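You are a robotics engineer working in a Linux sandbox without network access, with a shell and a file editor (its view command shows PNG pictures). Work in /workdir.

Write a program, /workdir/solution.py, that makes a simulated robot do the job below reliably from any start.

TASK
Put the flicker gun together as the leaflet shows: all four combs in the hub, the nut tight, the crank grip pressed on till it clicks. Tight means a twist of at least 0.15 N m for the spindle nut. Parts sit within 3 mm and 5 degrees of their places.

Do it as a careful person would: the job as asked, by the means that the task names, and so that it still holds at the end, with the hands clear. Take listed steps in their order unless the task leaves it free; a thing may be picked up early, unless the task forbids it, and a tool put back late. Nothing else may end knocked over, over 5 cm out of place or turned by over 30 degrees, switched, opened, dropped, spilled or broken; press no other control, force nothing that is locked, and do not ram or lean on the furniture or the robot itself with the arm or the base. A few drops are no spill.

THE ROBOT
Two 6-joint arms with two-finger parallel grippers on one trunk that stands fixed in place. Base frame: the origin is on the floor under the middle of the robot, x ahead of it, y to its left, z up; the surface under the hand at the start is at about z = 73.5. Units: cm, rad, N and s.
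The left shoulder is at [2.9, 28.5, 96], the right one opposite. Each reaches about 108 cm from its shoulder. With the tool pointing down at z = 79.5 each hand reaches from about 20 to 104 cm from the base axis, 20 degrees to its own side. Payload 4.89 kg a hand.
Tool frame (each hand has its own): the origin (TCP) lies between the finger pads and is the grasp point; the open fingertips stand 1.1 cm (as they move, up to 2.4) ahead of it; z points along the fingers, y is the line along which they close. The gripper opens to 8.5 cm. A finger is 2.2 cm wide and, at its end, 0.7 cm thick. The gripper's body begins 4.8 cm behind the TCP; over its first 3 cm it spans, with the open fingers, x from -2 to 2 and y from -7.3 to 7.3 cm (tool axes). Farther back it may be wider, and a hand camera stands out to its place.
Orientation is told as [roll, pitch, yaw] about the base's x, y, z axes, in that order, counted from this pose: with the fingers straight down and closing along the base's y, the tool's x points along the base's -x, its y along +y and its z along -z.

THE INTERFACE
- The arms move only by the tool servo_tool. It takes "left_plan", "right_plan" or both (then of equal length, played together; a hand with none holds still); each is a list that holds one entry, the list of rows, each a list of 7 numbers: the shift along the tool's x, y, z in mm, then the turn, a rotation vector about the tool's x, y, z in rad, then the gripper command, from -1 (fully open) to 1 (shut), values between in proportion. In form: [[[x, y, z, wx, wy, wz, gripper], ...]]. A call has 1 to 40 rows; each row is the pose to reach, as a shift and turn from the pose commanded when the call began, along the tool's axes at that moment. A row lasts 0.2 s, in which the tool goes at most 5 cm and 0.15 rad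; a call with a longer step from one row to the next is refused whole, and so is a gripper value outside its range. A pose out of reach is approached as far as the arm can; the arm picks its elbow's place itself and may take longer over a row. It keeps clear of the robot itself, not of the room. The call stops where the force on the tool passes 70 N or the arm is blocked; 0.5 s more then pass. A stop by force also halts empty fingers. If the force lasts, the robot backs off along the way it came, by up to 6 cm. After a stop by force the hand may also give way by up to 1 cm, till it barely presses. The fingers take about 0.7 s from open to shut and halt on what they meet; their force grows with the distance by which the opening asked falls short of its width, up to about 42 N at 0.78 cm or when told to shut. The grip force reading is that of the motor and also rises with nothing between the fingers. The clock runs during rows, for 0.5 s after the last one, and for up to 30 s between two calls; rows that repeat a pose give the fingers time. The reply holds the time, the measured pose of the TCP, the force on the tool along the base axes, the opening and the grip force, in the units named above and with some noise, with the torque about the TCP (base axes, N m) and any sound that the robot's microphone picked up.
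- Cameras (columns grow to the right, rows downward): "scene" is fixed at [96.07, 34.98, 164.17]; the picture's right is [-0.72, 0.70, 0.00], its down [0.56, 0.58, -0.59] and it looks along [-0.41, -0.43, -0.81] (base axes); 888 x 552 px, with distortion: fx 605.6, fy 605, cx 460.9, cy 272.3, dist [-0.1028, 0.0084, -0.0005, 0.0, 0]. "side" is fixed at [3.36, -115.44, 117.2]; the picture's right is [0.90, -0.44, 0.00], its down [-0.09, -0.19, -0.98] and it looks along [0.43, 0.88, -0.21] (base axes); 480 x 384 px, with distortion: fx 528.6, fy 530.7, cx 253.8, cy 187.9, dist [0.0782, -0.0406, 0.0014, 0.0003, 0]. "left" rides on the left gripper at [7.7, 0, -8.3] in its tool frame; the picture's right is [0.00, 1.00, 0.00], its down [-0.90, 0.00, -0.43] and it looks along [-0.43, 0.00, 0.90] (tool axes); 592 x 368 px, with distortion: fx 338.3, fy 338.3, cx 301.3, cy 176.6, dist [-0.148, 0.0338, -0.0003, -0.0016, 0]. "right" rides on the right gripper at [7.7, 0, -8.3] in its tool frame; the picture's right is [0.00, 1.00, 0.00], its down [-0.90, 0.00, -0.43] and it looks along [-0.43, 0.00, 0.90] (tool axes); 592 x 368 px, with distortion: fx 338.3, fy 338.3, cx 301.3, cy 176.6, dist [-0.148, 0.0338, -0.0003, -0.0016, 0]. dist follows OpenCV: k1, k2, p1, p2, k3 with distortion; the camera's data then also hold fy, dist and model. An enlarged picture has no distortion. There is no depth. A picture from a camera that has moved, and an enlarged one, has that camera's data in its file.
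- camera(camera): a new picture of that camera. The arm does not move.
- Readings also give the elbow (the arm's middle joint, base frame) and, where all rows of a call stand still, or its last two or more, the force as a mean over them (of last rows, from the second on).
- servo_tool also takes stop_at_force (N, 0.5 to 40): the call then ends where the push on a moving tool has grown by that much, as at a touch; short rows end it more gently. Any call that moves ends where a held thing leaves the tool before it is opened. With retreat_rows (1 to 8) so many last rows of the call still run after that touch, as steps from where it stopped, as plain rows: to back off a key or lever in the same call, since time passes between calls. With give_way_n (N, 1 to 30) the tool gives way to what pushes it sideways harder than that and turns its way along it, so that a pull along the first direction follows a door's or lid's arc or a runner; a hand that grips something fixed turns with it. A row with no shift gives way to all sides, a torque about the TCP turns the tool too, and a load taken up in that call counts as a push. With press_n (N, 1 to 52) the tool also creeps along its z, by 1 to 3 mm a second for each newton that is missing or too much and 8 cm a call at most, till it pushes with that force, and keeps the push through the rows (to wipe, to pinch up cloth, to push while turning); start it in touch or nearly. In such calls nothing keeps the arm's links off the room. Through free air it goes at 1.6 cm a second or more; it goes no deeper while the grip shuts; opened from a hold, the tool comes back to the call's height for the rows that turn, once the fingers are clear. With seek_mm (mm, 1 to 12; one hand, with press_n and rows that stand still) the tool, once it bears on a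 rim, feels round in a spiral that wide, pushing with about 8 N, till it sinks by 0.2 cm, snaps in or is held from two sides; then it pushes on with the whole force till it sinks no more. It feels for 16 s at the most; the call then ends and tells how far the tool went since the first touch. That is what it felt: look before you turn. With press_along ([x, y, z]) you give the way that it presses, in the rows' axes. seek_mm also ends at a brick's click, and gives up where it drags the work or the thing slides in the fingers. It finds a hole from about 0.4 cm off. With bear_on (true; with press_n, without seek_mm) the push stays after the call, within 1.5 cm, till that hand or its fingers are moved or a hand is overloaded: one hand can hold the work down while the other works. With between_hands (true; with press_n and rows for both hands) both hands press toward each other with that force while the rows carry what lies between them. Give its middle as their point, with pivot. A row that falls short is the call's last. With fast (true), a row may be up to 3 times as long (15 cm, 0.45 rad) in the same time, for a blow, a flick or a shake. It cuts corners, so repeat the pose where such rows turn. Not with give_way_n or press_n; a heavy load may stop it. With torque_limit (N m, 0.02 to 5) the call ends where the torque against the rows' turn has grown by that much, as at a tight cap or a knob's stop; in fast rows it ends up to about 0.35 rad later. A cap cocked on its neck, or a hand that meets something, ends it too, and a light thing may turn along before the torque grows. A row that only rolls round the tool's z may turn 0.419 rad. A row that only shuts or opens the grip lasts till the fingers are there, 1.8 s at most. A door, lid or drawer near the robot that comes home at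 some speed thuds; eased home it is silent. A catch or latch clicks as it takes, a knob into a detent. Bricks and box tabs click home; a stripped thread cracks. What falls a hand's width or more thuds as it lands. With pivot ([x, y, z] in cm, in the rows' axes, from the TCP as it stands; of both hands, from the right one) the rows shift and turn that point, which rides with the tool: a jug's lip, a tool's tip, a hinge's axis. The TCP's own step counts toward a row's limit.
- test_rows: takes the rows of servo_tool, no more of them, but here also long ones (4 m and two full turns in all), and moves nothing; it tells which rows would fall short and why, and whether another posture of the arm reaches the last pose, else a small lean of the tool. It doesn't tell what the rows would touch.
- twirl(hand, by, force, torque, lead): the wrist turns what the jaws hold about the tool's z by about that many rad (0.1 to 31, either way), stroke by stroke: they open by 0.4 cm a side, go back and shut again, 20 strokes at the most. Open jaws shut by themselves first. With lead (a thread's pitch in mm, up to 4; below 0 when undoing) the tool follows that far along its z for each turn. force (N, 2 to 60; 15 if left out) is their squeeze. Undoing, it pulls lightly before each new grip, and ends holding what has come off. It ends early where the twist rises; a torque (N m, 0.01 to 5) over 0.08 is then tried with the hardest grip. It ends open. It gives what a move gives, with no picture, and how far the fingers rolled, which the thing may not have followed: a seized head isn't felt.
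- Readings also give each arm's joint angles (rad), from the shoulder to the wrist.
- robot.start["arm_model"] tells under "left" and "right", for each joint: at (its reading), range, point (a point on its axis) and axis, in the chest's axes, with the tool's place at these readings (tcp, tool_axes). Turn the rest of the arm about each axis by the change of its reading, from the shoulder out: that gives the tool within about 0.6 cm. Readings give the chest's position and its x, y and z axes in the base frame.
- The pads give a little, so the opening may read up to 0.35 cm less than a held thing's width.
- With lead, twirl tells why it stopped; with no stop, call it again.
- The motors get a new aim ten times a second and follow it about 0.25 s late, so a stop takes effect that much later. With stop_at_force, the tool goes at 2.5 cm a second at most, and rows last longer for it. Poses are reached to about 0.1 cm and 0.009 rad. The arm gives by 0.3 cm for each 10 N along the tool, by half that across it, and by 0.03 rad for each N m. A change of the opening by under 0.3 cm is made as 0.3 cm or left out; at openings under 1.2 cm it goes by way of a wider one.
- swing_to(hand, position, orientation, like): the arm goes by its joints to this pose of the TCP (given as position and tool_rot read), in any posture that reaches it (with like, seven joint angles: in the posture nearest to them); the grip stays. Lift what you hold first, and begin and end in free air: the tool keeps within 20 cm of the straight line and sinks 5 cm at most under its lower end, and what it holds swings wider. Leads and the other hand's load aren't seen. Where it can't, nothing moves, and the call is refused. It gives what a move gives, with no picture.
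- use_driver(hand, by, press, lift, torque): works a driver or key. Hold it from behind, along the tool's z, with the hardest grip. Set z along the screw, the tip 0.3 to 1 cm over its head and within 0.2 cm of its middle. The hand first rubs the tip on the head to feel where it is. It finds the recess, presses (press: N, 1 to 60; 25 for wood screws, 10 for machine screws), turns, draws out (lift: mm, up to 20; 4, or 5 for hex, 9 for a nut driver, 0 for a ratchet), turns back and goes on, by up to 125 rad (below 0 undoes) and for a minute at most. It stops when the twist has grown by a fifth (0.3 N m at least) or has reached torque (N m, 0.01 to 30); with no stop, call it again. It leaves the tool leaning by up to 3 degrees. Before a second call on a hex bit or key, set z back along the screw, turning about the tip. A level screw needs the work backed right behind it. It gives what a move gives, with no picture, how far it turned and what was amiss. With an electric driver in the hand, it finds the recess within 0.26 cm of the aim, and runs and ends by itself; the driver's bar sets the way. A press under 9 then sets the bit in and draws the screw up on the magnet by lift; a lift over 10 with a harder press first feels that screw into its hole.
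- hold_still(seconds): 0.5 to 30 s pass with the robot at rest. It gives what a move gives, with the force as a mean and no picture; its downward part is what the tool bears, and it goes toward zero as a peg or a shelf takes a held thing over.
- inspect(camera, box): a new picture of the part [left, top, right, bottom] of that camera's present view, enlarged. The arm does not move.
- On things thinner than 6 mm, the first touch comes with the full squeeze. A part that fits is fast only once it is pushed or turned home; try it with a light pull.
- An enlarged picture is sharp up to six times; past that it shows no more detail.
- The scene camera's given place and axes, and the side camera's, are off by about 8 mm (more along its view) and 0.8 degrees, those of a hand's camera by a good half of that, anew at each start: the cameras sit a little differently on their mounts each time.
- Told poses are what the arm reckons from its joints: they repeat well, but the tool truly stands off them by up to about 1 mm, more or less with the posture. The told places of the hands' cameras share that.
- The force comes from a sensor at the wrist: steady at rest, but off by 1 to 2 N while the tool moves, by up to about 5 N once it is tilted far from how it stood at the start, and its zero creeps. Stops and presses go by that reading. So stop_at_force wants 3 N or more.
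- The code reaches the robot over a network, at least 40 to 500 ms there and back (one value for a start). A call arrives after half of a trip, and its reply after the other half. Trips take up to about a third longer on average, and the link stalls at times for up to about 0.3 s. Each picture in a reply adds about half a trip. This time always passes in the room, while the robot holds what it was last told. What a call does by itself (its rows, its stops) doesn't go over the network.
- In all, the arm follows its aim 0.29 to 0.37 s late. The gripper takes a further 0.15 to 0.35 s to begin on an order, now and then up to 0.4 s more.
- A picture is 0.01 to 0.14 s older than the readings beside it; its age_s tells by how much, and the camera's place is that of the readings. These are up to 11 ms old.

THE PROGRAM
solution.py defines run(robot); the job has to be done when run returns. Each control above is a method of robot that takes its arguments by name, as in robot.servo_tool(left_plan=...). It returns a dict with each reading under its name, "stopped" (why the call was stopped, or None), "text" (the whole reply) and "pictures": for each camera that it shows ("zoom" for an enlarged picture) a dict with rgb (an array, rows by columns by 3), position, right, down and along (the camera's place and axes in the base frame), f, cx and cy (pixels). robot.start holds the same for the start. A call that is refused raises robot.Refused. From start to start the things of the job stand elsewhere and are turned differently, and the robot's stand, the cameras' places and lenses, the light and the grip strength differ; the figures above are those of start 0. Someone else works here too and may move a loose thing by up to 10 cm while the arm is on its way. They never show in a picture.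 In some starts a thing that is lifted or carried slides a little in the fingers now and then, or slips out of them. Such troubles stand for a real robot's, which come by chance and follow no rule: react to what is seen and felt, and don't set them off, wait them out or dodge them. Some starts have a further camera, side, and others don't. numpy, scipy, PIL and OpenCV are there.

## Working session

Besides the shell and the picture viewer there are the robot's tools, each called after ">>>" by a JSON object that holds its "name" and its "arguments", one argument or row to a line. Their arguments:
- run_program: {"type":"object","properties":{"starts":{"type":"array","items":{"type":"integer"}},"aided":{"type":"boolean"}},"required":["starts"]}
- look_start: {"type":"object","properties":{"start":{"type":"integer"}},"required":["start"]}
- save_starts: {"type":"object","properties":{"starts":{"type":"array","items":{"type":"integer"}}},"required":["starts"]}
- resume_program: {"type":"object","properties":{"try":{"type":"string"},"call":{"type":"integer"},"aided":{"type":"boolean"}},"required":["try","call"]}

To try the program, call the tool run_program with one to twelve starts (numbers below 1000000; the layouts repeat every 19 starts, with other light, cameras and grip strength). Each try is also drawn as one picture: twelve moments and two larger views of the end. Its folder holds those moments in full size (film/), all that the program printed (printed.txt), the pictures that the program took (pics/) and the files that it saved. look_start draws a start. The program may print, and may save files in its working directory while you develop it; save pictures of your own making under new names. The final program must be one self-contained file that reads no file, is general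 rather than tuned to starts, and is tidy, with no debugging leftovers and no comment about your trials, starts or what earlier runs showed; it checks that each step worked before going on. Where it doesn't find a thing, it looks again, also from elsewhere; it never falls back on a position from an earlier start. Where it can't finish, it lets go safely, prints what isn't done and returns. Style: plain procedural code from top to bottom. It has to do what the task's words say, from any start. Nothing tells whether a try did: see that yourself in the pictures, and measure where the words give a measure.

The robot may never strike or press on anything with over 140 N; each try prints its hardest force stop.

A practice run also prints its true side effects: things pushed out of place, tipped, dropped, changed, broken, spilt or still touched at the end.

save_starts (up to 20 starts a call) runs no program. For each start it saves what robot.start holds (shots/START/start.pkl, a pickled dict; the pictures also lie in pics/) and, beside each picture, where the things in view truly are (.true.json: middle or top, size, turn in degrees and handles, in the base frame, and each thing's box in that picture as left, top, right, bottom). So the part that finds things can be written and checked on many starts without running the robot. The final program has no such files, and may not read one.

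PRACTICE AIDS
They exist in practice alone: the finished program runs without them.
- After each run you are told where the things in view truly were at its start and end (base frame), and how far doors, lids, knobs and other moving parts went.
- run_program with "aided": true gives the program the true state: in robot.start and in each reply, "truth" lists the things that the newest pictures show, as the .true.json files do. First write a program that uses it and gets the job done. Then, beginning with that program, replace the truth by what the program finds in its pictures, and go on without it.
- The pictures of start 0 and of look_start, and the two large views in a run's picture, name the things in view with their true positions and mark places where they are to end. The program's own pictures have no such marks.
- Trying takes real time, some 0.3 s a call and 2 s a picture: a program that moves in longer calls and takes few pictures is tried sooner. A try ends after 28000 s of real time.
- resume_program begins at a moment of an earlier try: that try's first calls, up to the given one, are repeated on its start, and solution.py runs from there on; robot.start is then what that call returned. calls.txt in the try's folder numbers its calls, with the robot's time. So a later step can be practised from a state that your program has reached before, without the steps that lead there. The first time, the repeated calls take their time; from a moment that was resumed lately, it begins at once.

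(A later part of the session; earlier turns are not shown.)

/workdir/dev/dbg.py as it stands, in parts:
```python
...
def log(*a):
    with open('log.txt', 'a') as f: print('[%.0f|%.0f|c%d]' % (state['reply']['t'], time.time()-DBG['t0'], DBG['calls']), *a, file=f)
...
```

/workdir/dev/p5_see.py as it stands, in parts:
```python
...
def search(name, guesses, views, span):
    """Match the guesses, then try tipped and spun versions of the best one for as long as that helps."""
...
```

View /workdir/runs/012_start14/film.png

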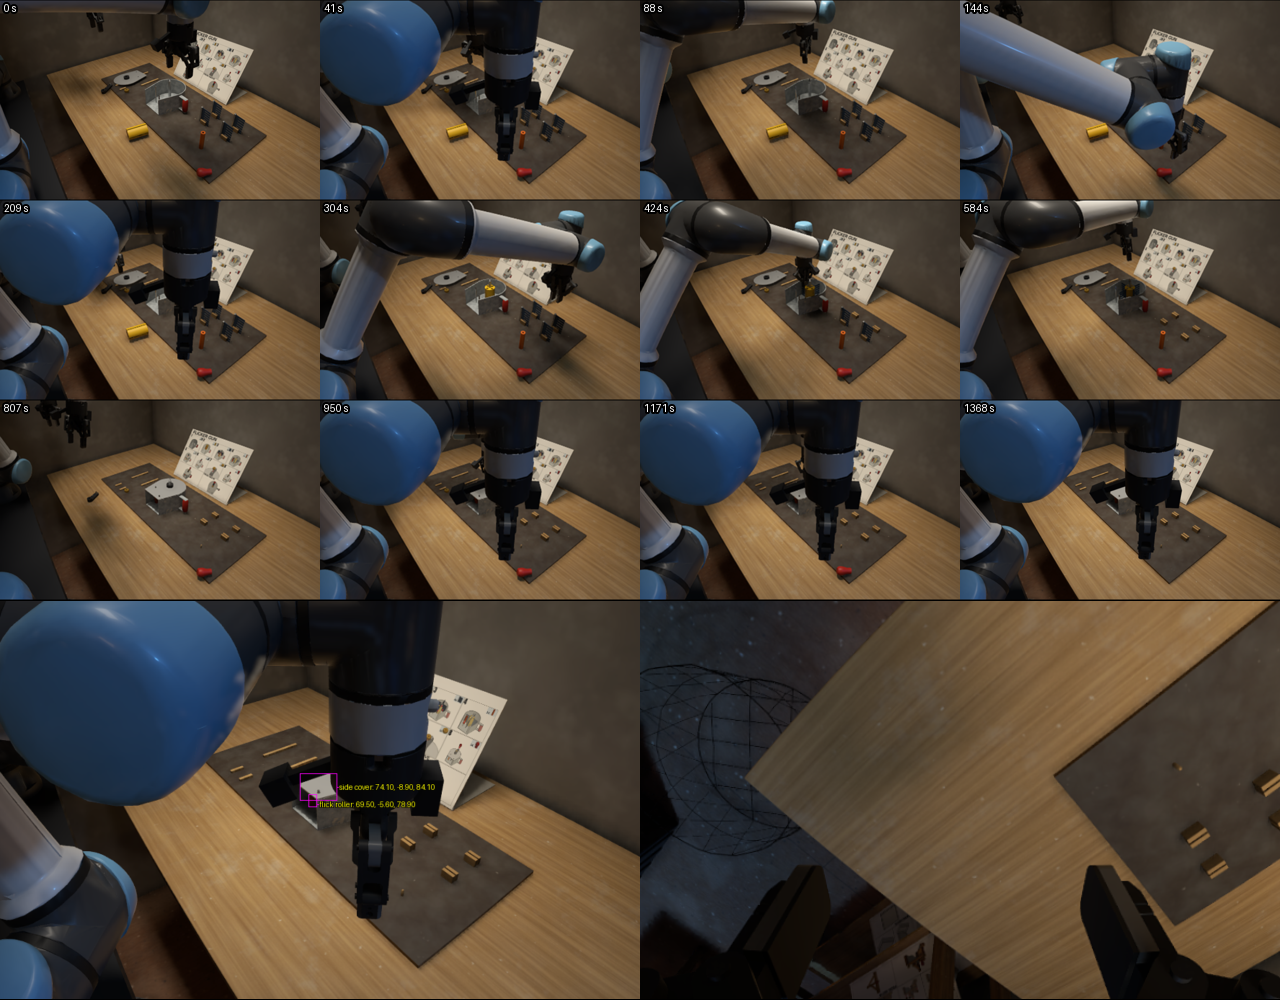

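```bash
cd /workdir/runs; cat > ../tmp/brief.py <<'E'
import sys,re,glob
for d in sys.argv[1:]:
    L=open(d+'/log.txt').read().splitlines(); out=[]; cur=None
    print('=====',d.split('/')[-1],L[-1])
    for l in L:
        b=l.split('] ',1)[-1].strip()
        if b.startswith('=='):
            if cur: print(cur)
            cur=b[3:].ljust(6)
        elif b.startswith('plan'): m=re.search(r'plan (\w+).* (left|right) (\w+) cost (\S+).*pick tilt (\d+).*put tilt (\d+)',b); cur+=' %s%s c%s t%s/%s'%('RELAY ' if m[1]!='direct' else '',m[2][0],m[4],m[5],m[6])
        elif b.startswith('take'): cur+=' T'+b.split()[3][1:]
        elif b.startswith('hold'): m=re.search(r'q (\S+) \[(\S+) (\S+) (\S+)\] lean (\S+) (\S+)',b); cur+=' H%s(%s,%s°)'%(m[1][1:],m[4],m[6])
        elif b.startswith('check_seat'): cur+=' S'+b.split()[3][1:]
        elif b.startswith('lower') and 'lean' in b: m=re.search(r'lower (\w+) \[(\S+) (\S+) (\S+)\]',b); cur+=' '+m[4]+('' if m[1]=='True' else '!')
        elif b.startswith('measured'): m=re.search(r'q (\S+) \[(\S+) (\S+) (\S+)\]',b); cur+=' M%s(%s)'%(m[1][1:],m[4])
        elif b.startswith('search'): cur+=' %s%s'%(b.split()[1][:3],b.split()[3][1:])
        elif b.startswith('surveyed'): cur+=' '+b[b.index('missing'):]+'\n      '
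        elif b.startswith(('TROUBLE','CRASH')): cur+='\n   '+l[:170]+'\n      '
        elif b.startswith('> twirl'): cur+=' tw'+re.search(r'rolled: (-?\d+)',b)[1]+('*' if 'stopped' in b else '')
        elif b.startswith('>'): cur+=' '+b[13:90]
    print(cur)
E
python3 ../tmp/brief.py 012_start*; grep lower 012_start14/log.txt | tail -16 | cut -c1-150
```

```text
===== 012_start14 [1368|1454|c529] end 10
hub    M.14(5.39) cov.95 hub.77 gri.88 rol.91 com.71 com.76 com.72 com.71 cra.82 nut.88 missing []
       r c3.7 t48/41 T.80 T.93 H.78(0.02,-0.2°) S.58 -0.00 M.83(-0.02)
comb   r c0.9 t2/0 T.72 T.72 H.74(-0.95,-4.2°) S.80 -0.16 M.59(0.02)
comb   r c0.9 t2/0 T.78 T.74 H.74(-0.12,-0.2°) S.77 -0.13 M.54(0.00)
comb   r c1.0 t2/0 T.68 T.75 H.71(-0.21,0.0°) S.72 -0.14 M.60(0.00)
comb   r c1.4 t3/5 T.69 T.74 H.70(-0.40,-2.9°) S.72 -0.12 M.70(0.01)
roller r c0.2 t0/0 T.94 T.93 H.59(0.03,-0.0°) S.72 -0.01 M.83(-0.01)
cover  l c0.2 t6/0 T.91 T.94 H.88(-0.04,0.1°) -0.06 M.90(0.00)
crank  l c0.4 t9/0 T.82 T.11
   [784|728|c343] TROUBLE the crank is no longer where it was seen < take<place_part<install<assemble<run
       M.16(-0.06) gri.85 cra.86 nut.90 missing []
       l c0.4 t0/0 T.89 T.79 H.59(-0.07,-0.2°) S.77 -0.03 M.65(0.08)
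nut    l c0.3 t1/0 T.84 T.85 H.32(-0.18,-0.3°) S.64 0.81 tw12 tw12 tw12 tw3* M.87(-0.01)
grip   r c3.0 t30/52 T.88 T.77 H.66(0.14,2.9°) S.77 1.33 1.33 1.32 1.32 1.31 1.31 1.33 1.34 1.31 1.32 1.07 0.27 ['heard: snap'] 30 M.83(0.01)
===== 012_start15 [1209|1279|c471] end 10
hub    M.11(9.91) cov.94 hub.86 gri.90 rol.87 com.68 com.73 com.68 com.73 cra.39 cra.81 nut.85 missing []
       r c0.8 t0/0 T.84 T.89 H.82(-0.04,-0.1°) S.88 -0.03 M.79(0.00)
comb   r c0.5 t7/5 T.71 T.76 H.74(-0.91,-3.6°) S.75 -0.27 M.62(0.01)
comb   r c0.9 t2/0 T.66 T.70 H.81(0.02,-0.3°) S.75 -0.06 M.65(0.02)
comb   r c0.9 t2/0 T.67 T.74 H.71(-0.13,-0.4°) S.74 -0.11 M.56(0.01)
comb   r c1.4 t3/5 T.79 T.70 H.69(0.03,-0.6°) S.68 0.00 M.63(0.02)
roller r c0.2 t0/0 T.80 T.94 H.63(0.02,0.1°) S.74 -0.00 M.82(0.00)
cover  l c0.4 t5/5 T.92 T.96 H.81(-0.02,0.1°) -0.01 M.83(0.00)
crank  l c2.1 t10/10 T.84 T.84 H.83(-0.07,-0.4°) S.91 -0.01 M.68(0.07)
nut    RELAY l c0.0 t1/0 T.84 T.86 H.66(0.01,-0.6°) 0.06 r c0.8 t0/0 T.72 T.72 H.61(-0.08,0.2°) S.57 0.57 tw12 tw12 tw12 tw3* M.78(-0.01)
grip   r c3.4 t41/41 T.76 T.86 H.68(-0.01,-1.3°) S.85 0.14 ['heard: snap'] 30 M.80(-0.00)
===== 012_start2 [1139|1229|c425] end 10
hub    M.11(-0.00) cov.91 hub.90 gri.91 rol.95 com.74 com.67 com.76 com.71 cra.86 nut.88 missing []
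       r c0.8 t0/0 T.92 T.93 H.82(-0.07,-0.0°) S.89 -0.05 M.76(0.00)
comb   r c0.9 t3/0 T.77 T.77 H.75(0.17,-0.6°) S.77 0.07 M.68(0.02)
comb   r c0.9 t2/0 T.69 T.79 H.72(-0.16,-0.4°) S.79 0.01 M.66(-0.00)
comb   r c0.6 t8/5 T.73 T.81 H.70(-0.22,-0.2°) S.77 -0.17 M.65(0.01)
comb   r c1.3 t3/5 T.75 T.74 H.71(-0.04,-0.5°) S.76 -0.06 M.61(0.00)
roller r c0.2 t0/0 T.92 T.95 H.70(-0.04,0.1°) S.75 0.01 M.86(0.01)
cover  l c0.6 t5/0 T.94 T.95 H.87(-0.02,-0.0°) -0.04 M.90(0.00)
crank  l c0.5 t1/0 T.83 T.89 H.73(0.01,-0.2°) S.75 1.48 0.01 M.69(0.03)
nut    l c0.2 t1/0 T.81 T.82 H.72(0.01,0.4°) S.65 0.61 tw12 tw12 tw12 tw3* M.86(-0.01)
grip   r c4.6 t46/52 T.89 T.91 H.84(0.02,0.2°) S.81 0.05 ['heard: snap'] 30 M.83(-0.00)
[952|875|c414]    lower True [0.01 -0.09 -0.03] lean -0.3 -0.1 head 0.2 F [0.6 0.3 0.9] w 2.58
[998|907|c433]    lower False [62.41 12.81 77.38] F [0.5 0.1 0.2] w 4.22
[1020|940|c447]    lower True [-0.04 0.02 0.81] lean -0.2 0.1 head -0.1 F [-1.5  0.4 -1.5] w 2.48
[1265|1310|c475]    lower False [ 56.64 -49.16  77.32] F [ 2.1 -2.8  0.1] w 4.73
[1290|1338|c490]    lower True [0.03 0.02 1.33] lean -0.2 0.1 head 0.0 F [0.5 0.7 3.4] w 3.09
[1292|1342|c491]    lower True [0.03 0.01 1.33] lean -0.2 0.1 head 0.0 F [1.1 1.2 3.6] w 3.09
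[1297|1348|c494]    lower True [0.06 0.02 1.32] lean 0.2 -0.2 head 1.5 F [1.2 0.2 3.5] w 3.09
[1299|1353|c495]    lower True [0.06 0.02 1.32] lean 0.2 -0.2 head 1.5 F [1.4 0.4 3.9] w 3.09
[1308|1363|c502]    lower True [0.04 0.04 1.31] lean 0.0 0.5 head -1.6 F [1.5 0.6 3.4] w 3.09
[1310|1368|c503]    lower True [0.04 0.03 1.31] lean 0.0 0.5 head -1.6 F [0.9 0.5 3.4] w 3.09
[1320|1379|c510]    lower True [-0.05 0.18 1.33] lean 0.2 -0.3 head 0.1 F [1.2 1.3 3.2] w 3.09
[1321|1384|c511]    lower True [-0.01 0.12 1.34] lean 0.2 -0.3 head 0.1 F [0.7 1.3 3.3] w 3.09
[1326|1391|c514]    lower True [-0.11 0.02 1.31] lean 0.2 -0.3 head 1.5 F [1.3 1.3 3.3] w 3.09
[1328|1396|c515]    lower True [-0.10 0.01 1.32] lean 0.3 -0.2 head 1.4 F [1.  1.2 3.4] w 3.09
[1334|1405|c518]    lower True [-0.03 -0.15 1.07] lean 0.1 -0.1 head -1.6 F [1.2 0.5 2. ] w 3.09
[1337|1416|c519]    lower True [-0.03 -0.10 0.27] lean 0.1 -0.2 head -1.6 F [1.8 0.  3.6] w 3.09
```

>>> {"name": "run_program", "arguments": {
  "starts": [38,39,40,41,42,43,44,45,46,47,48,49],
  "aided": true
}}

```text
start 38: the program ran to its end; ended at 1155 s after 471 calls; force stops 0; side effects: none; picture: runs/013_start38/film.png
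truly, at the start (base frame, cm): slotted hub middle [44.0, -16.5, 77.7], turned 80.0 degrees; spring comb middle [67.0, -26.8, 78.5], turned -90.0 degrees; spring comb middle [67.0, -38.8, 78.5], turned -90.0 degrees; spring comb middle [74.5, -26.8, 78.5], turned -90.0 degrees; spring comb middle [74.5, -38.8, 78.5], turned -90.0 degrees; flick roller middle [56.0, -36.0, 78.6], turned -90.0 degrees; side cover middle [65.5, 26.2, 76.0], turned -113.0 degrees; crank middle [45.8, 12.3, 75.2], turned -78.0 degrees; spindle nut middle [48.6, 22.2, 75.2], turned 175.0 degrees; crank grip middle [56.8, -22.2, 75.8], turned -120.0 degrees; gun drum middle [63.9, -6.6, 81.1], turned -90.0 degrees; flicker gun work board middle [65.0, -4.0, 74.9], turned -90.0 degrees
truly, at the end (base frame, cm): slotted hub middle [65.6, -3.9, 78.9], turned 90.0 degrees; spring comb middle [65.6, -7.7, 78.9], turned -90.0 degrees; spring comb middle [61.8, -3.8, 78.9], turned 180.0 degrees; spring comb middle [65.7, -0.1, 78.9], turned 90.0 degrees; spring comb middle [69.4, -4.0, 78.9], turned 0.0 degrees; flick roller middle [59.4, -0.5, 78.9], turned 11.0 degrees; side cover middle [64.0, -3.9, 84.1], turned -90.0 degrees; crank middle [68.5, -3.9, 86.1], turned 0.0 degrees; spindle nut middle [65.6, -3.9, 87.6], turned 25.0 degrees; crank grip middle [71.7, -3.9, 88.5], turned -147.0 degrees
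The flicker gun is put together.

start 39: the program ran to its end; ended at 1237 s after 439 calls; force stops 0; side effects: none; picture: runs/013_start39/film.png
truly, at the start (base frame, cm): slotted hub middle [48.6, -16.6, 78.6], turned 53.0 degrees; spring comb middle [67.0, -26.8, 78.5], turned -90.0 degrees; spring comb middle [67.0, -38.8, 78.5], turned -90.0 degrees; spring comb middle [74.5, -26.8, 78.5], turned -90.0 degrees; spring comb middle [74.5, -38.8, 78.5], turned -90.0 degrees; flick roller middle [56.0, -36.0, 78.6], turned -90.0 degrees; side cover middle [70.4, 22.1, 76.0], turned -78.0 degrees; crank middle [50.0, 22.1, 76.3], turned 111.0 degrees; spindle nut middle [48.4, 33.0, 75.2], turned 57.0 degrees; crank grip middle [51.5, -42.3, 75.8], turned 45.0 degrees; gun drum middle [63.9, -6.6, 81.1], turned -90.0 degrees; flicker gun work board middle [65.0, -4.0, 74.9], turned -90.0 degrees
truly, at the end (base frame, cm): slotted hub middle [65.5, -4.0, 78.9], turned 90.0 degrees; spring comb middle [61.8, -4.0, 78.9], turned 180.0 degrees; spring comb middle [65.5, -7.7, 78.9], turned -90.0 degrees; spring comb middle [69.3, -4.1, 78.9], turned 0.0 degrees; spring comb middle [65.6, -0.2, 78.9], turned 90.0 degrees; flick roller middle [59.4, -0.6, 78.9], turned 17.0 degrees; side cover middle [63.9, -4.1, 84.1], turned -90.0 degrees; crank middle [68.4, -4.1, 86.1], turned 0.0 degrees; spindle nut middle [65.5, -4.0, 87.6], turned -103.0 degrees; crank grip middle [71.7, -4.1, 88.5], turned 102.0 degrees
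The flicker gun is put together.

start 40: the program ran to its end; ended at 1690 s after 625 calls; force stops 0; side effects: none; picture: runs/013_start40/film.png
truly, at the start (base frame, cm): slotted hub middle [58.7, -11.5, 78.6], turned -48.0 degrees; spring comb middle [67.0, -11.8, 78.5], turned -90.0 degrees; spring comb middle [67.0, -23.8, 78.5], turned -90.0 degrees; spring comb middle [74.5, -11.8, 78.5], turned -90.0 degrees; spring comb middle [74.5, -23.8, 78.5], turned -90.0 degrees; flick roller middle [56.0, -21.0, 78.6], turned -90.0 degrees; side cover middle [70.8, 45.0, 76.0], turned 15.0 degrees; crank middle [49.3, 49.1, 75.5], turned -139.0 degrees; spindle nut middle [54.5, 24.7, 75.2], turned -144.0 degrees; crank grip middle [45.4, -27.9, 75.2], turned -124.0 degrees; gun drum middle [63.9, 8.4, 81.1], turned -90.0 degrees; flicker gun work board middle [65.0, 11.0, 74.9], turned -90.0 degrees; leaflet middle [95.4, 12.1, 86.8], turned -91.0 degrees
truly, at the end (base frame, cm): slotted hub middle [65.6, 11.1, 78.9], turned -1.0 degrees; spring comb middle [65.6, 7.3, 78.9], turned -91.0 degrees; spring comb middle [61.9, 11.2, 78.9], turned 179.0 degrees; spring comb middle [69.4, 11.1, 78.9], turned -1.0 degrees; spring comb middle [65.7, 14.9, 78.9], turned 89.0 degrees; flick roller middle [59.4, 14.6, 78.9], turned 0.0 degrees; side cover middle [64.0, 11.2, 84.1], turned -90.0 degrees; crank middle [68.5, 11.2, 86.1], turned 0.0 degrees; spindle nut middle [65.6, 11.2, 87.6], turned 44.0 degrees; crank grip middle [45.4, -27.9, 75.2], turned -125.0 degrees
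While fitting the grip: a finger met something beside the grip.
While fitting the grip: no grasp on the grip is within reach.
While fitting the grip: no grasp on the grip is within reach.
While fitting the grip: no grasp on the grip is within reach.
While fitting the grip: no grasp on the grip is within reach.
While fitting the grip: no grasp on the grip is within reach.
While fitting the grip: no grasp on the grip is within reach.
Not fitted: grip.

start 41: the program ran to its end; ended at 1111 s after 439 calls; force stops 0; side effects: none; picture: runs/013_start41/film.png
truly, at the start (base frame, cm): slotted hub middle [40.7, -9.2, 77.7], turned -50.0 degrees; spring comb middle [67.0, -21.8, 78.5], turned -90.0 degrees; spring comb middle [67.0, -33.8, 78.5], turned -90.0 degrees; spring comb middle [74.5, -21.8, 78.5], turned -90.0 degrees; spring comb middle [74.5, -33.8, 78.5], turned -90.0 degrees; flick roller middle [56.0, -31.0, 78.6], turned -90.0 degrees; side cover middle [68.4, 28.4, 76.0], turned -87.0 degrees; crank middle [55.2, 38.2, 75.5], turned -85.0 degrees; spindle nut middle [33.2, 14.9, 74.3], turned -22.0 degrees; crank grip middle [55.0, -45.8, 75.4], turned -169.0 degrees; gun drum middle [63.9, -1.6, 81.1], turned -90.0 degrees; flicker gun work board middle [65.0, 1.0, 74.9], turned -90.0 degrees
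truly, at the end (base frame, cm): slotted hub middle [65.4, 1.0, 78.9], turned -89.0 degrees; spring comb middle [65.5, -2.7, 78.9], turned -89.0 degrees; spring comb middle [61.7, 0.9, 78.9], turned -179.0 degrees; spring comb middle [69.2, 1.1, 78.9], turned 1.0 degrees; spring comb middle [65.3, 4.8, 78.9], turned 91.0 degrees; flick roller middle [59.3, 4.4, 78.9], turned -18.0 degrees; side cover middle [63.8, 1.0, 84.1], turned -90.0 degrees; crank middle [68.4, 1.0, 86.1], turned -1.0 degrees; spindle nut middle [65.5, 1.0, 87.6], turned -160.0 degrees; crank grip middle [71.7, 0.9, 88.5], turned -112.0 degrees
The flicker gun is put together.

start 42: the program ran to its end; ended at 2581 s after 1147 calls; force stops 0; side effects: none; picture: runs/013_start42/film.png
truly, at the start (base frame, cm): slotted hub middle [70.4, -7.6, 78.6], turned 173.0 degrees; spring comb middle [82.0, -11.9, 78.5], turned -90.0 degrees; spring comb middle [82.0, -23.9, 78.5], turned -90.0 degrees; spring comb middle [89.5, -11.9, 78.5], turned -90.0 degrees; spring comb middle [89.5, -23.9, 78.5], turned -90.0 degrees; flick roller middle [71.0, -21.0, 78.6], turned -90.0 degrees; side cover middle [85.6, 36.2, 76.0], turned -76.0 degrees; crank middle [66.5, 35.5, 76.2], turned 31.0 degrees; spindle nut middle [72.2, 23.8, 75.2], turned -91.0 degrees; crank grip middle [67.6, -26.6, 75.8], turned -43.0 degrees; gun drum middle [78.9, 8.4, 81.1], turned -90.0 degrees; flicker gun work board middle [80.0, 11.0, 74.9], turned -90.0 degrees
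truly, at the end (base frame, cm): slotted hub middle [80.4, 11.1, 78.9], turned -178.0 degrees; spring comb middle [84.1, 11.2, 78.9], turned 2.0 degrees; spring comb middle [80.2, 14.8, 78.9], turned 92.0 degrees; spring comb middle [80.4, 7.3, 78.9], turned -88.0 degrees; spring comb middle [76.6, 11.0, 78.9], turned -178.0 degrees; flick roller middle [74.3, 14.5, 78.9], turned -36.0 degrees; side cover middle [78.9, 11.1, 84.1], turned -90.0 degrees; crank middle [83.3, 11.1, 86.1], turned 0.0 degrees; spindle nut middle [80.4, 11.0, 87.6], turned -173.0 degrees; crank grip middle [86.6, 11.1, 88.5], turned -42.0 degrees
While fitting the comb: the held part slipped from the fingers.
While fitting the comb: the comb isn't seen to be down on its seat.
While fitting the comb: the comb catches on its way to its seat.
While fitting the grip: the held part slipped from the fingers.
The flicker gun is put together.

start 43: the program ran to its end; ended at 1295 s after 477 calls; force stops 0; side effects: none; picture: runs/013_start43/film.png
truly, at the start (base frame, cm): slotted hub middle [63.5, -25.7, 78.6], turned 149.0 degrees; spring comb middle [77.0, -26.8, 78.5], turned -90.0 degrees; spring comb middle [77.0, -38.8, 78.5], turned -90.0 degrees; spring comb middle [84.5, -26.8, 78.5], turned -90.0 degrees; spring comb middle [84.5, -38.8, 78.5], turned -90.0 degrees; flick roller middle [66.0, -36.0, 78.6], turned -90.0 degrees; side cover middle [82.2, 32.3, 75.9], turned 151.0 degrees; crank middle [65.7, 16.6, 75.5], turned 72.0 degrees; spindle nut middle [41.8, 5.9, 74.3], turned -129.0 degrees; crank grip middle [57.2, -42.6, 75.7], turned 124.0 degrees; gun drum middle [73.9, -6.6, 81.1], turned -90.0 degrees; flicker gun work board middle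 [75.0, -4.0, 74.9], turned -90.0 degrees
truly, at the end (base frame, cm): slotted hub middle [75.5, -3.9, 78.9], turned 179.0 degrees; spring comb middle [71.7, -3.8, 78.9], turned 179.0 degrees; spring comb middle [75.5, -0.1, 78.9], turned 89.0 degrees; spring comb middle [75.4, -7.7, 78.9], turned -91.0 degrees; spring comb middle [79.3, -4.0, 78.9], turned -1.0 degrees; flick roller middle [69.4, -0.5, 78.9], turned 19.0 degrees; side cover middle [73.8, -4.0, 84.1], turned -91.0 degrees; crank middle [78.5, -4.1, 86.1], turned -2.0 degrees; spindle nut middle [75.5, -4.0, 87.6], turned 103.0 degrees; crank grip middle [81.7, -4.2, 88.5], turned 98.0 degrees
While fitting the crank: the held part slipped from the fingers.
The flicker gun is put together.

start 44: the program ran to its end; ended at 1247 s after 432 calls; force stops 0; side effects: none; picture: runs/013_start44/film.png
truly, at the start (base frame, cm): slotted hub middle [68.1, -23.6, 78.6], turned 150.0 degrees; spring comb middle [77.0, -21.8, 78.5], turned -90.0 degrees; spring comb middle [77.0, -33.8, 78.5], turned -90.0 degrees; spring comb middle [84.5, -21.9, 78.5], turned -90.0 degrees; spring comb middle [84.5, -33.9, 78.5], turned -90.0 degrees; flick roller middle [66.0, -31.0, 78.6], turned -90.0 degrees; side cover middle [82.0, 33.1, 76.0], turned -118.0 degrees; crank middle [56.9, 35.7, 75.5], turned -168.0 degrees; spindle nut middle [66.9, 28.6, 75.2], turned -59.0 degrees; crank grip middle [65.4, -42.1, 75.8], turned 66.0 degrees; gun drum middle [73.9, -1.6, 81.1], turned -90.0 degrees; flicker gun work board middle [75.0, 1.0, 74.9], turned -90.0 degrees
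truly, at the end (base frame, cm): slotted hub middle [75.5, 0.8, 78.9], turned -177.0 degrees; spring comb middle [75.7, -2.9, 78.9], turned -87.0 degrees; spring comb middle [71.7, 0.6, 78.9], turned -177.0 degrees; spring comb middle [79.3, 1.0, 78.9], turned 3.0 degrees; spring comb middle [75.3, 4.6, 78.9], turned 93.0 degrees; flick roller middle [69.4, 4.3, 78.9], turned 7.0 degrees; side cover middle [74.0, 0.9, 84.1], turned -90.0 degrees; crank middle [78.4, 0.9, 86.1], turned 0.0 degrees; spindle nut middle [75.5, 0.9, 87.6], turned 136.0 degrees; crank grip middle [81.7, 0.9, 88.5], turned 149.0 degrees
The flicker gun is put together.

start 45: the program ran to its end; ended at 1236 s after 466 calls; force stops 0; side effects: none; picture: runs/013_start45/film.png
truly, at the start (base frame, cm): slotted hub middle [54.0, -33.3, 78.6], turned -62.0 degrees; spring comb middle [72.0, -16.8, 78.5], turned -90.0 degrees; spring comb middle [72.0, -28.8, 78.5], turned -90.0 degrees; spring comb middle [79.5, -16.8, 78.5], turned -90.0 degrees; spring comb middle [79.5, -28.8, 78.5], turned -90.0 degrees; flick roller middle [61.0, -26.0, 78.6], turned -90.0 degrees; side cover middle [75.9, 37.9, 76.0], turned 63.0 degrees; crank middle [56.4, 32.3, 76.3], turned -105.0 degrees; spindle nut middle [38.9, 26.3, 74.3], turned 16.0 degrees; crank grip middle [54.7, -5.7, 75.8], turned -7.0 degrees; gun drum middle [68.9, 3.4, 81.1], turned -90.0 degrees; flicker gun work board middle [70.0, 6.0, 74.9], turned -90.0 degrees
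truly, at the end (base frame, cm): slotted hub middle [70.8, 6.2, 78.9], turned -3.0 degrees; spring comb middle [67.1, 6.4, 78.9], turned 177.0 degrees; spring comb middle [70.7, 2.4, 78.9], turned -93.0 degrees; spring comb middle [71.0, 9.9, 78.9], turned 87.0 degrees; spring comb middle [74.6, 6.0, 78.9], turned -3.0 degrees; flick roller middle [64.7, 9.6, 78.9], turned 7.0 degrees; side cover middle [69.3, 6.2, 84.1], turned -91.0 degrees; crank middle [73.7, 6.1, 86.1], turned -1.0 degrees; spindle nut middle [70.8, 6.2, 87.6], turned -137.0 degrees; crank grip middle [77.0, 6.1, 88.5], turned -146.0 degrees
The flicker gun is put together.

start 46: the program ran to its end; ended at 1082 s after 448 calls; force stops 0; side effects: none; picture: runs/013_start46/film.png
truly, at the start (base frame, cm): slotted hub middle [60.3, -47.9, 78.6], turned -85.0 degrees; spring comb middle [77.0, -26.8, 78.5], turned -90.0 degrees; spring comb middle [77.0, -38.8, 78.5], turned -90.0 degrees; spring comb middle [84.5, -26.9, 78.5], turned -90.0 degrees; spring comb middle [84.5, -38.9, 78.5], turned -90.0 degrees; flick roller middle [66.0, -36.0, 78.6], turned -90.0 degrees; side cover middle [84.5, 26.3, 76.0], turned -171.0 degrees; crank middle [54.6, 22.8, 74.6], turned 85.0 degrees; spindle nut middle [65.7, 11.1, 75.2], turned 71.0 degrees; crank grip middle [59.7, -14.8, 75.8], turned -95.0 degrees; gun drum middle [73.9, -6.6, 81.1], turned -90.0 degrees; flicker gun work board middle [75.0, -4.0, 74.9], turned -90.0 degrees
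truly, at the end (base frame, cm): slotted hub middle [75.6, -4.2, 78.9], turned -90.0 degrees; spring comb middle [71.8, -4.1, 78.9], turned 180.0 degrees; spring comb middle [75.5, -0.4, 78.9], turned 90.0 degrees; spring comb middle [75.6, -8.0, 78.9], turned -90.0 degrees; spring comb middle [79.3, -4.2, 78.9], turned 0.0 degrees; flick roller middle [69.5, -0.7, 78.9], turned -10.0 degrees; side cover middle [74.0, -4.2, 84.1], turned -90.0 degrees; crank middle [78.5, -4.2, 86.1], turned -1.0 degrees; spindle nut middle [75.6, -4.1, 87.6], turned -65.0 degrees; crank grip middle [81.8, -4.2, 88.5], turned 165.0 degrees
The flicker gun is put together.

start 47: the program ran to its end; ended at 3371 s after 1326 calls; force stops 0; side effects: none; picture: runs/013_start47/film.png
truly, at the start (base frame, cm): slotted hub middle [45.6, -30.7, 76.0], turned 92.0 degrees; spring comb middle [72.0, -11.8, 78.5], turned -90.0 degrees; spring comb middle [72.0, -23.8, 78.5], turned -90.0 degrees; spring comb middle [79.5, -11.8, 78.5], turned -90.0 degrees; spring comb middle [79.5, -23.8, 78.5], turned -90.0 degrees; flick roller middle [61.0, -21.0, 78.6], turned -90.0 degrees; side cover middle [78.9, 46.8, 75.9], turned -55.0 degrees; crank middle [51.9, 39.3, 75.5], turned -11.0 degrees; spindle nut middle [61.2, 27.0, 75.2], turned 103.0 degrees; crank grip middle [59.1, -6.9, 75.8], turned 34.0 degrees; gun drum middle [68.9, 8.4, 81.1], turned -90.0 degrees; flicker gun work board middle [70.0, 11.0, 74.9], turned -90.0 degrees
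truly, at the end (base frame, cm): slotted hub middle [70.3, 10.9, 78.9], turned 179.0 degrees; spring comb middle [74.0, 10.8, 78.9], turned -1.0 degrees; spring comb middle [70.2, 7.1, 78.9], turned -91.0 degrees; spring comb middle [66.5, 10.9, 78.9], turned 179.0 degrees; spring comb middle [70.2, 14.6, 78.9], turned 89.0 degrees; flick roller middle [64.1, 14.3, 78.9], turned 38.0 degrees; side cover middle [68.7, 11.0, 84.1], turned -90.0 degrees; crank middle [73.2, 10.9, 86.1], turned 0.0 degrees; spindle nut middle [70.3, 10.9, 87.6], turned -49.0 degrees; crank grip middle [76.5, 10.9, 88.5], turned 92.0 degrees
While fitting the comb: the held part slipped from the fingers.
While fitting the comb: the held part slipped from the fingers.
While fitting the comb: the held part slipped from the fingers.
While fitting the comb: the comb is no longer where it was seen.
While fitting the comb: the comb is no longer where it was seen.
While fitting the comb: the comb is no longer where it was seen.
While fitting the cover: the held part slipped from the fingers.
While fitting the cover: the held part slipped from the fingers.
While fitting the cover: the fingers read 0.0 cm, so they don't hold the cover properly.
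The flicker gun is put together.

start 48: the program ran to its end; ended at 1639 s after 639 calls; force stops 0; side effects: none; picture: runs/013_start48/film.png
truly, at the start (base frame, cm): slotted hub middle [46.6, -6.8, 77.7], turned -68.0 degrees; spring comb middle [72.0, -21.8, 78.5], turned -90.0 degrees; spring comb middle [72.0, -33.8, 78.5], turned -90.0 degrees; spring comb middle [79.5, -21.8, 78.5], turned -90.0 degrees; spring comb middle [79.5, -33.8, 78.5], turned -90.0 degrees; flick roller middle [61.0, -31.0, 78.6], turned -90.0 degrees; side cover middle [76.5, 29.2, 76.0], turned -1.0 degrees; crank middle [57.6, 24.7, 75.9], turned -3.0 degrees; spindle nut middle [47.6, 19.2, 74.3], turned 32.0 degrees; crank grip middle [59.1, -24.7, 75.8], turned 18.0 degrees; gun drum middle [68.9, -1.6, 81.1], turned -90.0 degrees; flicker gun work board middle [70.0, 1.0, 74.9], turned -90.0 degrees
truly, at the end (base frame, cm): slotted hub middle [70.4, 0.9, 78.9], turned -90.0 degrees; spring comb middle [70.3, -2.9, 78.9], turned -90.0 degrees; spring comb middle [66.6, 0.8, 78.9], turned -180.0 degrees; spring comb middle [74.2, 0.9, 78.9], turned 0.0 degrees; spring comb middle [70.4, 4.7, 78.9], turned 90.0 degrees; flick roller middle [64.3, 4.3, 78.9], turned 29.0 degrees; side cover middle [68.9, 0.8, 84.1], turned -90.0 degrees; crank middle [73.4, 0.9, 86.1], turned 0.0 degrees; spindle nut middle [70.4, 0.9, 87.6], turned -102.0 degrees; crank grip middle [76.6, 0.9, 88.5], turned 110.0 degrees
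While fitting the roller: the held part slipped from the fingers.
The flicker gun is put together.

start 49: the program ran to its end; ended at 1165 s after 434 calls; force stops 0; side effects: none; picture: runs/013_start49/film.png
truly, at the start (base frame, cm): slotted hub middle [40.0, -10.2, 77.7], turned -24.0 degrees; spring comb middle [67.0, -21.8, 78.5], turned -90.0 degrees; spring comb middle [67.0, -33.8, 78.5], turned -90.0 degrees; spring comb middle [74.5, -21.8, 78.5], turned -90.0 degrees; spring comb middle [74.5, -33.8, 78.5], turned -90.0 degrees; flick roller middle [56.0, -31.0, 78.6], turned -90.0 degrees; side cover middle [69.1, 30.3, 76.0], turned 135.0 degrees; crank middle [50.2, 36.5, 75.5], turned 6.0 degrees; spindle nut middle [50.7, 6.5, 75.2], turned -165.0 degrees; crank grip middle [62.1, -56.1, 75.0], turned -112.0 degrees; gun drum middle [63.9, -1.6, 81.1], turned -90.0 degrees; flicker gun work board middle [65.0, 1.0, 74.9], turned -90.0 degrees
truly, at the end (base frame, cm): slotted hub middle [65.6, 1.2, 78.9], turned 1.0 degrees; spring comb middle [61.9, 1.2, 78.9], turned -179.0 degrees; spring comb middle [65.6, 5.0, 78.9], turned 91.0 degrees; spring comb middle [69.4, 1.3, 78.9], turned 1.0 degrees; spring comb middle [65.7, -2.6, 78.9], turned -89.0 degrees; flick roller middle [59.5, 4.6, 78.9], turned -1.0 degrees; side cover middle [64.1, 1.1, 84.1], turned -90.0 degrees; crank middle [68.5, 1.1, 86.1], turned 0.0 degrees; spindle nut middle [65.6, 1.2, 87.6], turned 78.0 degrees; crank grip middle [71.8, 1.1, 88.5], turned -71.0 degrees
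The flicker gun is put together.
```

```bash
cd /workdir; ls; ls dev runs; wc -l dev/p*.py; cat dev/p1_geom.py
```

```text
dev
pics
runs
shots
solution.py
start0
tmp
dev:
dbg.py
lib0.py
mk.sh
mos.py
off.py
old
p1_geom.py
p2_fit.py
p3_arm.py
p4_plan.py
p5_see.py
p6_job.py
t4.py
vis0.py

runs:
002_start17
003_start17
004_start17
005_start17
006_start1
007_start1
008_start1
009_start13
009_start4
010_start13
010_start4
011_start0
011_start11
011_start13
011_start17
011_start21
011_start22
011_start26
011_start29
011_start31
011_start33
011_start5
011_start9
012_start14
012_start15
012_start2
013_start38
013_start39
013_start40
013_start41
013_start42
013_start43
013_start44
013_start45
013_start46
013_start47
013_start48
013_start49
  284 dev/p1_geom.py
  182 dev/p2_fit.py
  213 dev/p3_arm.py
  200 dev/p4_plan.py
  313 dev/p5_see.py
  325 dev/p6_job.py
 1517 total
"""Put the flicker gun together: hub, four combs, roller, cover, crank, nut, grip.

Parts are found by fitting wire models to the hand cameras' pictures. Lengths are in cm,
angles in rad, and a pose is a 4 x 4 matrix in the base frame.
"""
from functools import lru_cache

import cv2
import numpy as np
from numpy.linalg import inv, norm
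from scipy.spatial import ConvexHull, cKDTree
from scipy.spatial.transform import Rotation

PI = np.pi
UP = np.array([0.0, 0.0, 1.0])


# ---------------------------------------------------------------- poses

def unit(v):
    return v / (norm(v, axis=-1, keepdims=True) + 1e-12)


def wrap(angle, period=2 * PI):
    return (angle + period / 2) % period - period / 2


def frame(point, axes):
    pose = np.eye(4)
    pose[:3, :3], pose[:3, 3] = axes, point
    return pose


def shift(x, y, z):
    return frame([x, y, z], np.eye(3))


def turn(x, y, z):
    return frame([0, 0, 0], Rotation.from_rotvec([x, y, z]).as_matrix())


def turned_about(point, x, y, z):
    return shift(*point) @ turn(x, y, z) @ shift(*-np.asarray(point))


def rotvec(pose):
    return Rotation.from_matrix(pose[:3, :3]).as_rotvec()


def apply(pose, points):
    return np.asarray(points, float) @ pose[:3, :3].T + pose[:3, 3]


def nudged(pose, twist, about):
    """The pose turned by twist[:3] about a point and shifted by twist[3:]."""
    return shift(*twist[3:]) @ turned_about(about, *twist[:3]) @ pose


def lean_of(axis):
    """The shortest turn that takes the vertical to this axis."""
    return unit(np.cross(UP, axis)) * np.arccos(np.clip(axis[2], -1, 1))


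def tilt_of(pose):
    return np.arccos(np.clip(pose[2, 2], -1, 1))


def heading(pose):
    upright = turn(*-lean_of(pose[:3, 2])) @ pose
    return np.arctan2(upright[1, 0], upright[0, 0])


DOWN = turn(0, PI, 0)


def pointing(point, yaw, pitch=0.0):
    """A tool pose with the fingers down."""
    return shift(*point) @ turn(0, 0, yaw) @ turn(0, pitch, 0) @ DOWN


# ---------------------------------------------------------------- wire models
# A model holds edge samples (point, direction, the normals of the two faces that meet there,
# length) and convex hulls that hide what lies behind them.

def circle(radius, x=0.0, y=0.0, sides=40):
    a = np.arange(sides) * 2 * PI / sides
    return np.c_[x + radius * np.cos(a), y + radius * np.sin(a)]


def rectangle(x0, x1, y0, y1):
    return np.array([[x0, y0], [x1, y0], [x1, y1], [x0, y1]], float)


def square(side):
    return rectangle(-side / 2, side / 2, -side / 2, side / 2)


def rounded(side, radius):
    """The outline at this distance round a square."""
    return np.vstack([np.roll(circle(radius, *corner, 8), 4 - 2 * k, 0)[:3] for k, corner in enumerate(square(side))])


def at_height(outline, z):
    return np.c_[outline, np.full(len(outline), z)]


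def sample_edges(a, b, n1, n2, gap):
    length = norm(b - a, axis=1)
    count = np.ceil(length / gap).astype(int)
    i = np.repeat(np.arange(len(a)), count)
    part = np.concatenate([(np.arange(c) + 0.5) / c for c in count])[:, None]
    n1, n2 = np.broadcast_to(n1, a.shape), np.broadcast_to(n2, a.shape)
    return np.hstack([a[i] + part * (b - a)[i], unit(b - a)[i], n1[i], n2[i], (length / count)[i, None]])


def hull(points):
    return np.unique(np.round(ConvexHull(points).equations, 4), axis=0)


def solid(rings, gap=0.25, foot=True, top=True):
    """A convex body through closed outlines, listed from its foot up."""
    ahead = [np.roll(ring, -1, 0) for ring in rings]
    sides = [unit(np.cross(b - a, above - a)) for a, b, above in zip(rings, ahead, rings[1:])]
    faces = [-UP if foot else sides[0]] + sides + [UP if top else sides[-1]]
    edges = [sample_edges(ring, ahead[k], faces[k], faces[k + 1], gap) for k, ring in enumerate(rings)]
    edges += [sample_edges(rings[k], rings[k + 1], np.roll(n, 1, 0), n, gap) for k, n in enumerate(sides)]
    return {"edges": np.vstack(edges), "hulls": [hull(np.vstack(rings))]}


def prism(outline, z0, z1, gap=0.25):
    return solid([at_height(outline, z0), at_height(outline, z1)], gap)


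def lathe(profile, x=0.0, y=0.0, sides=40, **options):
    return solid([at_height(circle(r, x, y, sides), z) for r, z in profile], **options)


def line(points, normal, gap=0.25):
    """An edge drawn on a face, seen whenever that face is."""
    points, normal = np.asarray(points, float), np.asarray(normal, float)
    return {"edges": sample_edges(points[:-1], points[1:], normal, normal / 2, gap), "hulls": []}


def hole(outline, z, side=1):
    return line(at_height(np.vstack([outline, outline[:1]]), z), side * UP)


def moved_hulls(hulls, pose):
    return [planes @ inv(pose) for planes in hulls]


def moved(model, pose):
    e = model["edges"]
    vectors = [e[:, k:k + 3] @ pose[:3, :3].T for k in (3, 6, 9)]
    return {"edges": np.hstack([apply(pose, e[:, :3]), *vectors, e[:, 12:]]),
            "hulls": moved_hulls(model["hulls"], pose)}


def joined(*models):
    return {"edges": np.vstack([m["edges"] for m in models]), "hulls": sum((m["hulls"] for m in models), [])}


def some_edges(model, wanted):
    return {**model, "edges": model["edges"][wanted(model["edges"][:, 0], model["edges"][:, 2])]}


def drum_outline(radius, half_mouth, depth=11.0):
    reach = np.arctan2(half_mouth, -depth) - np.arccos(radius / np.hypot(depth, half_mouth))
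    a = np.linspace(-reach, reach, 40)
    return np.vstack([[-depth, -half_mouth], radius * np.c_[np.cos(a), np.sin(a)], [-depth, half_mouth]])


# Every part has its origin at its foot, on the axis that it is put on by.
ROLLER_PIN, OTHER_PIN, CRANK_PIN = (-6.09, 3.4), (-9.19, -3.8), (6.2, 0.0)
SLOT_RADIUS = 1.52
BOARD_OUTLINE, BOARD_THICKNESS = rectangle(-18, 18, -45, 45), 0.9
HOLDERS = [(x, y) for x in (2.0, 9.5) for y in (-20.5, -32.5)]
# The battens and the cheeks of the comb holders on the board: their bounds in x and y, and their height.
FITTINGS = ([(x0, x1, y - 0.5, y + 0.5, 0.8)
             for x0, x1, y in ((-15, -11, 26), (-15, -11, 31.6), (-3, 9, 22), (-3, 9, 33.2))]
            + [(x + dx - 0.4, x + dx + 0.4, y - 4.2, y - 1.2, 2.0) for x, y in HOLDERS for dx in (-0.55, 0.55)])


def drum_model():
    pins = [lathe([(0.3, 0.3), (0.3, 9.7), (0.15, 10.0)], x, y, 16, gap=0.4) for x, y in (ROLLER_PIN, OTHER_PIN)]
    wall = drum_outline(7.9, 5.6)[[0, 1, 7, 14, 20, 27, 34, 40, 41]]
    panels = [hull(np.vstack([at_height(np.array([a, b]) * k, z) for k in (0.96, 1) for z in (0, 8.8)]))
              for a, b in zip(wall, wall[1:])]
    return joined(line(at_height(drum_outline(7.9, 5.6), 8.9), UP, 0.5),
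                  line(at_height(drum_outline(7.59, 5.27), 8.9), UP, 0.5),
                  line([[-11, -5.27, 0.29], [-11, 5.27, 0.29]], UP, 0.4),
                  line([[0.91, -8.1, 7.92], [0.91, -12.52, 7.92], [-0.91, -12.52, 7.92], [-0.91, -8.1, 7.92]], UP),
                  prism(square(0.97), 0.3, 12.3, 0.3), lathe([(0.3, 12.3), (0.3, 13.4), (0.2, 13.51)], sides=16),
                  *pins, {"edges": np.zeros((0, 13)), "hulls": panels})


def hub_model():
    slot = np.array([[2.49, 0.186], [1.983, 0.186], [1.983, 0.463], [1.058, 0.463]])
    slot = np.vstack([slot, slot[::-1] * [1, -1]])
    quarter = joined(line(at_height(slot, 8.4), UP), line(at_height(slot, 0), -UP),
                     *[line([[2.5, y, 0], [2.5, y, 8.4]], [1, 0, 0], 0.4) for y in (-0.186, 0.186)])
    return joined(lathe([(2.5, 0), (2.5, 8.4)]), hole(square(1.105), 8.4), hole(square(1.105), 0, -1),
                  *[moved(quarter, turn(0, 0, k * PI / 2)) for k in range(4)])


def comb_model():
    tines = [prism(rectangle(1.8, 4.89, -0.06, 0.06), z, z + 0.8, 0.4) for z in 0.2 + 1.2 * np.arange(7)]
    spine = [at_height(rounded(0.64, radius), z) for radius, z in
             ((0.002, 0), (0.057, 0.023), (0.08, 0.08), (0.08, 8.32), (0.057, 8.377), (0.002, 8.4))]
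    comb = joined(solid(spine, 0.15), prism(rectangle(0.39, 1.8, -0.08, 0.08), 0.2, 8.2, 0.4), *tines)
    return some_edges(comb, lambda x, z: np.abs(x - 1.8) > 0.01)


def roller_model():
    return joined(lathe([(0.9, 0), (0.9, 8.4)]), hole(circle(0.36), 8.4), hole(circle(0.36), 0, -1))


def cover_model():
    return joined(prism(drum_outline(7.91, 5.6), 0, 0.3, 0.5), lathe([(1.69, 0.3), (1.69, 1.7)]),
                  hole(circle(0.767), 1.7),
                  *[hole(circle(0.383, x, y, 16), 0.3) for x, y in (ROLLER_PIN, OTHER_PIN)])


def crank_model():
    a, b = np.linspace(-1.522, 1.522, 14), np.linspace(1.522, 2 * PI - 1.522, 18)
    arm = np.vstack([CRANK_PIN + 1.09 * np.c_[np.cos(a), np.sin(a)], 1.39 * np.c_[np.cos(b), np.sin(b)]])
    return joined(prism(arm, 0, 1.0), lathe([(1.34, 1.0), (1.34, 1.8)]), hole(square(1.095), 1.8),
                  hole(square(1.095), 0, -1), lathe([(0.4, 1.0), (0.4, 2.0), (0.255, 2.2)], *CRANK_PIN, 20))


def nut_model():
    return joined(lathe([(0.8, 0), (0.8, 0.6)], top=False), lathe([(1.343, 0.6), (1.343, 1.38), (1.25, 1.6)]),
                  hole(circle(0.33), 1.6), hole(circle(0.33), 0, -1))


def grip_model():
    return joined(lathe([(1.1, 0), (1.1, 1.4)], top=False), hole(circle(0.43), 0, -1),
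                  lathe([(1.1, 1.4), (1.55, 3.0), (1.55, 4.3), (1.1, 4.9)], foot=False))


def board_model():
    """The work board with its battens and comb holders; the origin is the middle of its top."""
    return joined(line(at_height(np.vstack([BOARD_OUTLINE, BOARD_OUTLINE[0]]), 0), UP, 1.0),
                  *[prism(rectangle(*bounds), 0, height, 0.4) for *bounds, height in FITTINGS])


MODELS = {"drum": drum_model(), "hub": hub_model(), "comb": comb_model(), "roller": roller_model(),
          "cover": cover_model(), "crank": crank_model(), "nut": nut_model(), "grip": grip_model(),
          "board": board_model()}
# A comb's tines look alike at many heights; these edges don't.
COMB_RIM = some_edges(MODELS["comb"], lambda x, z: (z < 0.25) | (z > 8.15) | (x > 4.85))
SPINE_ENDS = some_edges(MODELS["comb"], lambda x, z: (x < 0.45) & ((z < 1.5) | (z > 8.2)))


def fingertip(opening):
    """How far the fingertips stand ahead of the TCP."""
    return np.sqrt(5.715 ** 2 - (opening / 2 - 0.5) ** 2) - 3.24


def box(x0, x1, y0, y1, z0, z1):
    return np.array([[x, y, z] for x in (x0, x1) for y in (y0, y1) for z in (z0, z1)], float)


def gripper_corners(opening):
    """Convex pieces of the hand in the tool frame: six of the fingers, then the body and what it carries."""
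    y, tip = opening / 2, fingertip(opening)
    finger = [box(-1.12, 1.12, y, y + 0.8, tip - 3.8, tip),
              np.vstack([box(-0.8, 0.8, y + 0.5, y + 1.3, tip - 1.0, tip - 0.9),
                         box(-1.4, 1.4, y + 0.2, y + 1.8, tip - 4.5, tip - 3.4)]),
              np.vstack([box(-2, 2, y + 0.1, y + 3.1, tip - 5.5, tip - 3.7), box(-2, 2, 0.6, 6.4, -8.5, -7.5)])]
    return finger + [piece * [1, -1, 1] for piece in finger] + [
        box(-2, 2, -2.6, 2.6, -7.8, -4.8), box(-3.9, 3.9, -4.5, 4.5, -19, -7.0), box(3.9, 10.0, -3.2, 3.2, -13, -7.4),
        box(-6, -3.9, -3, 3, -13.5, -8.5)]


@lru_cache(None)
def gripper_hulls(opening):
    return [hull(piece) for piece in gripper_corners(opening)]


def points_of(name, pose):
    return apply(pose, MODELS[name]["edges"][::5, :3])
```

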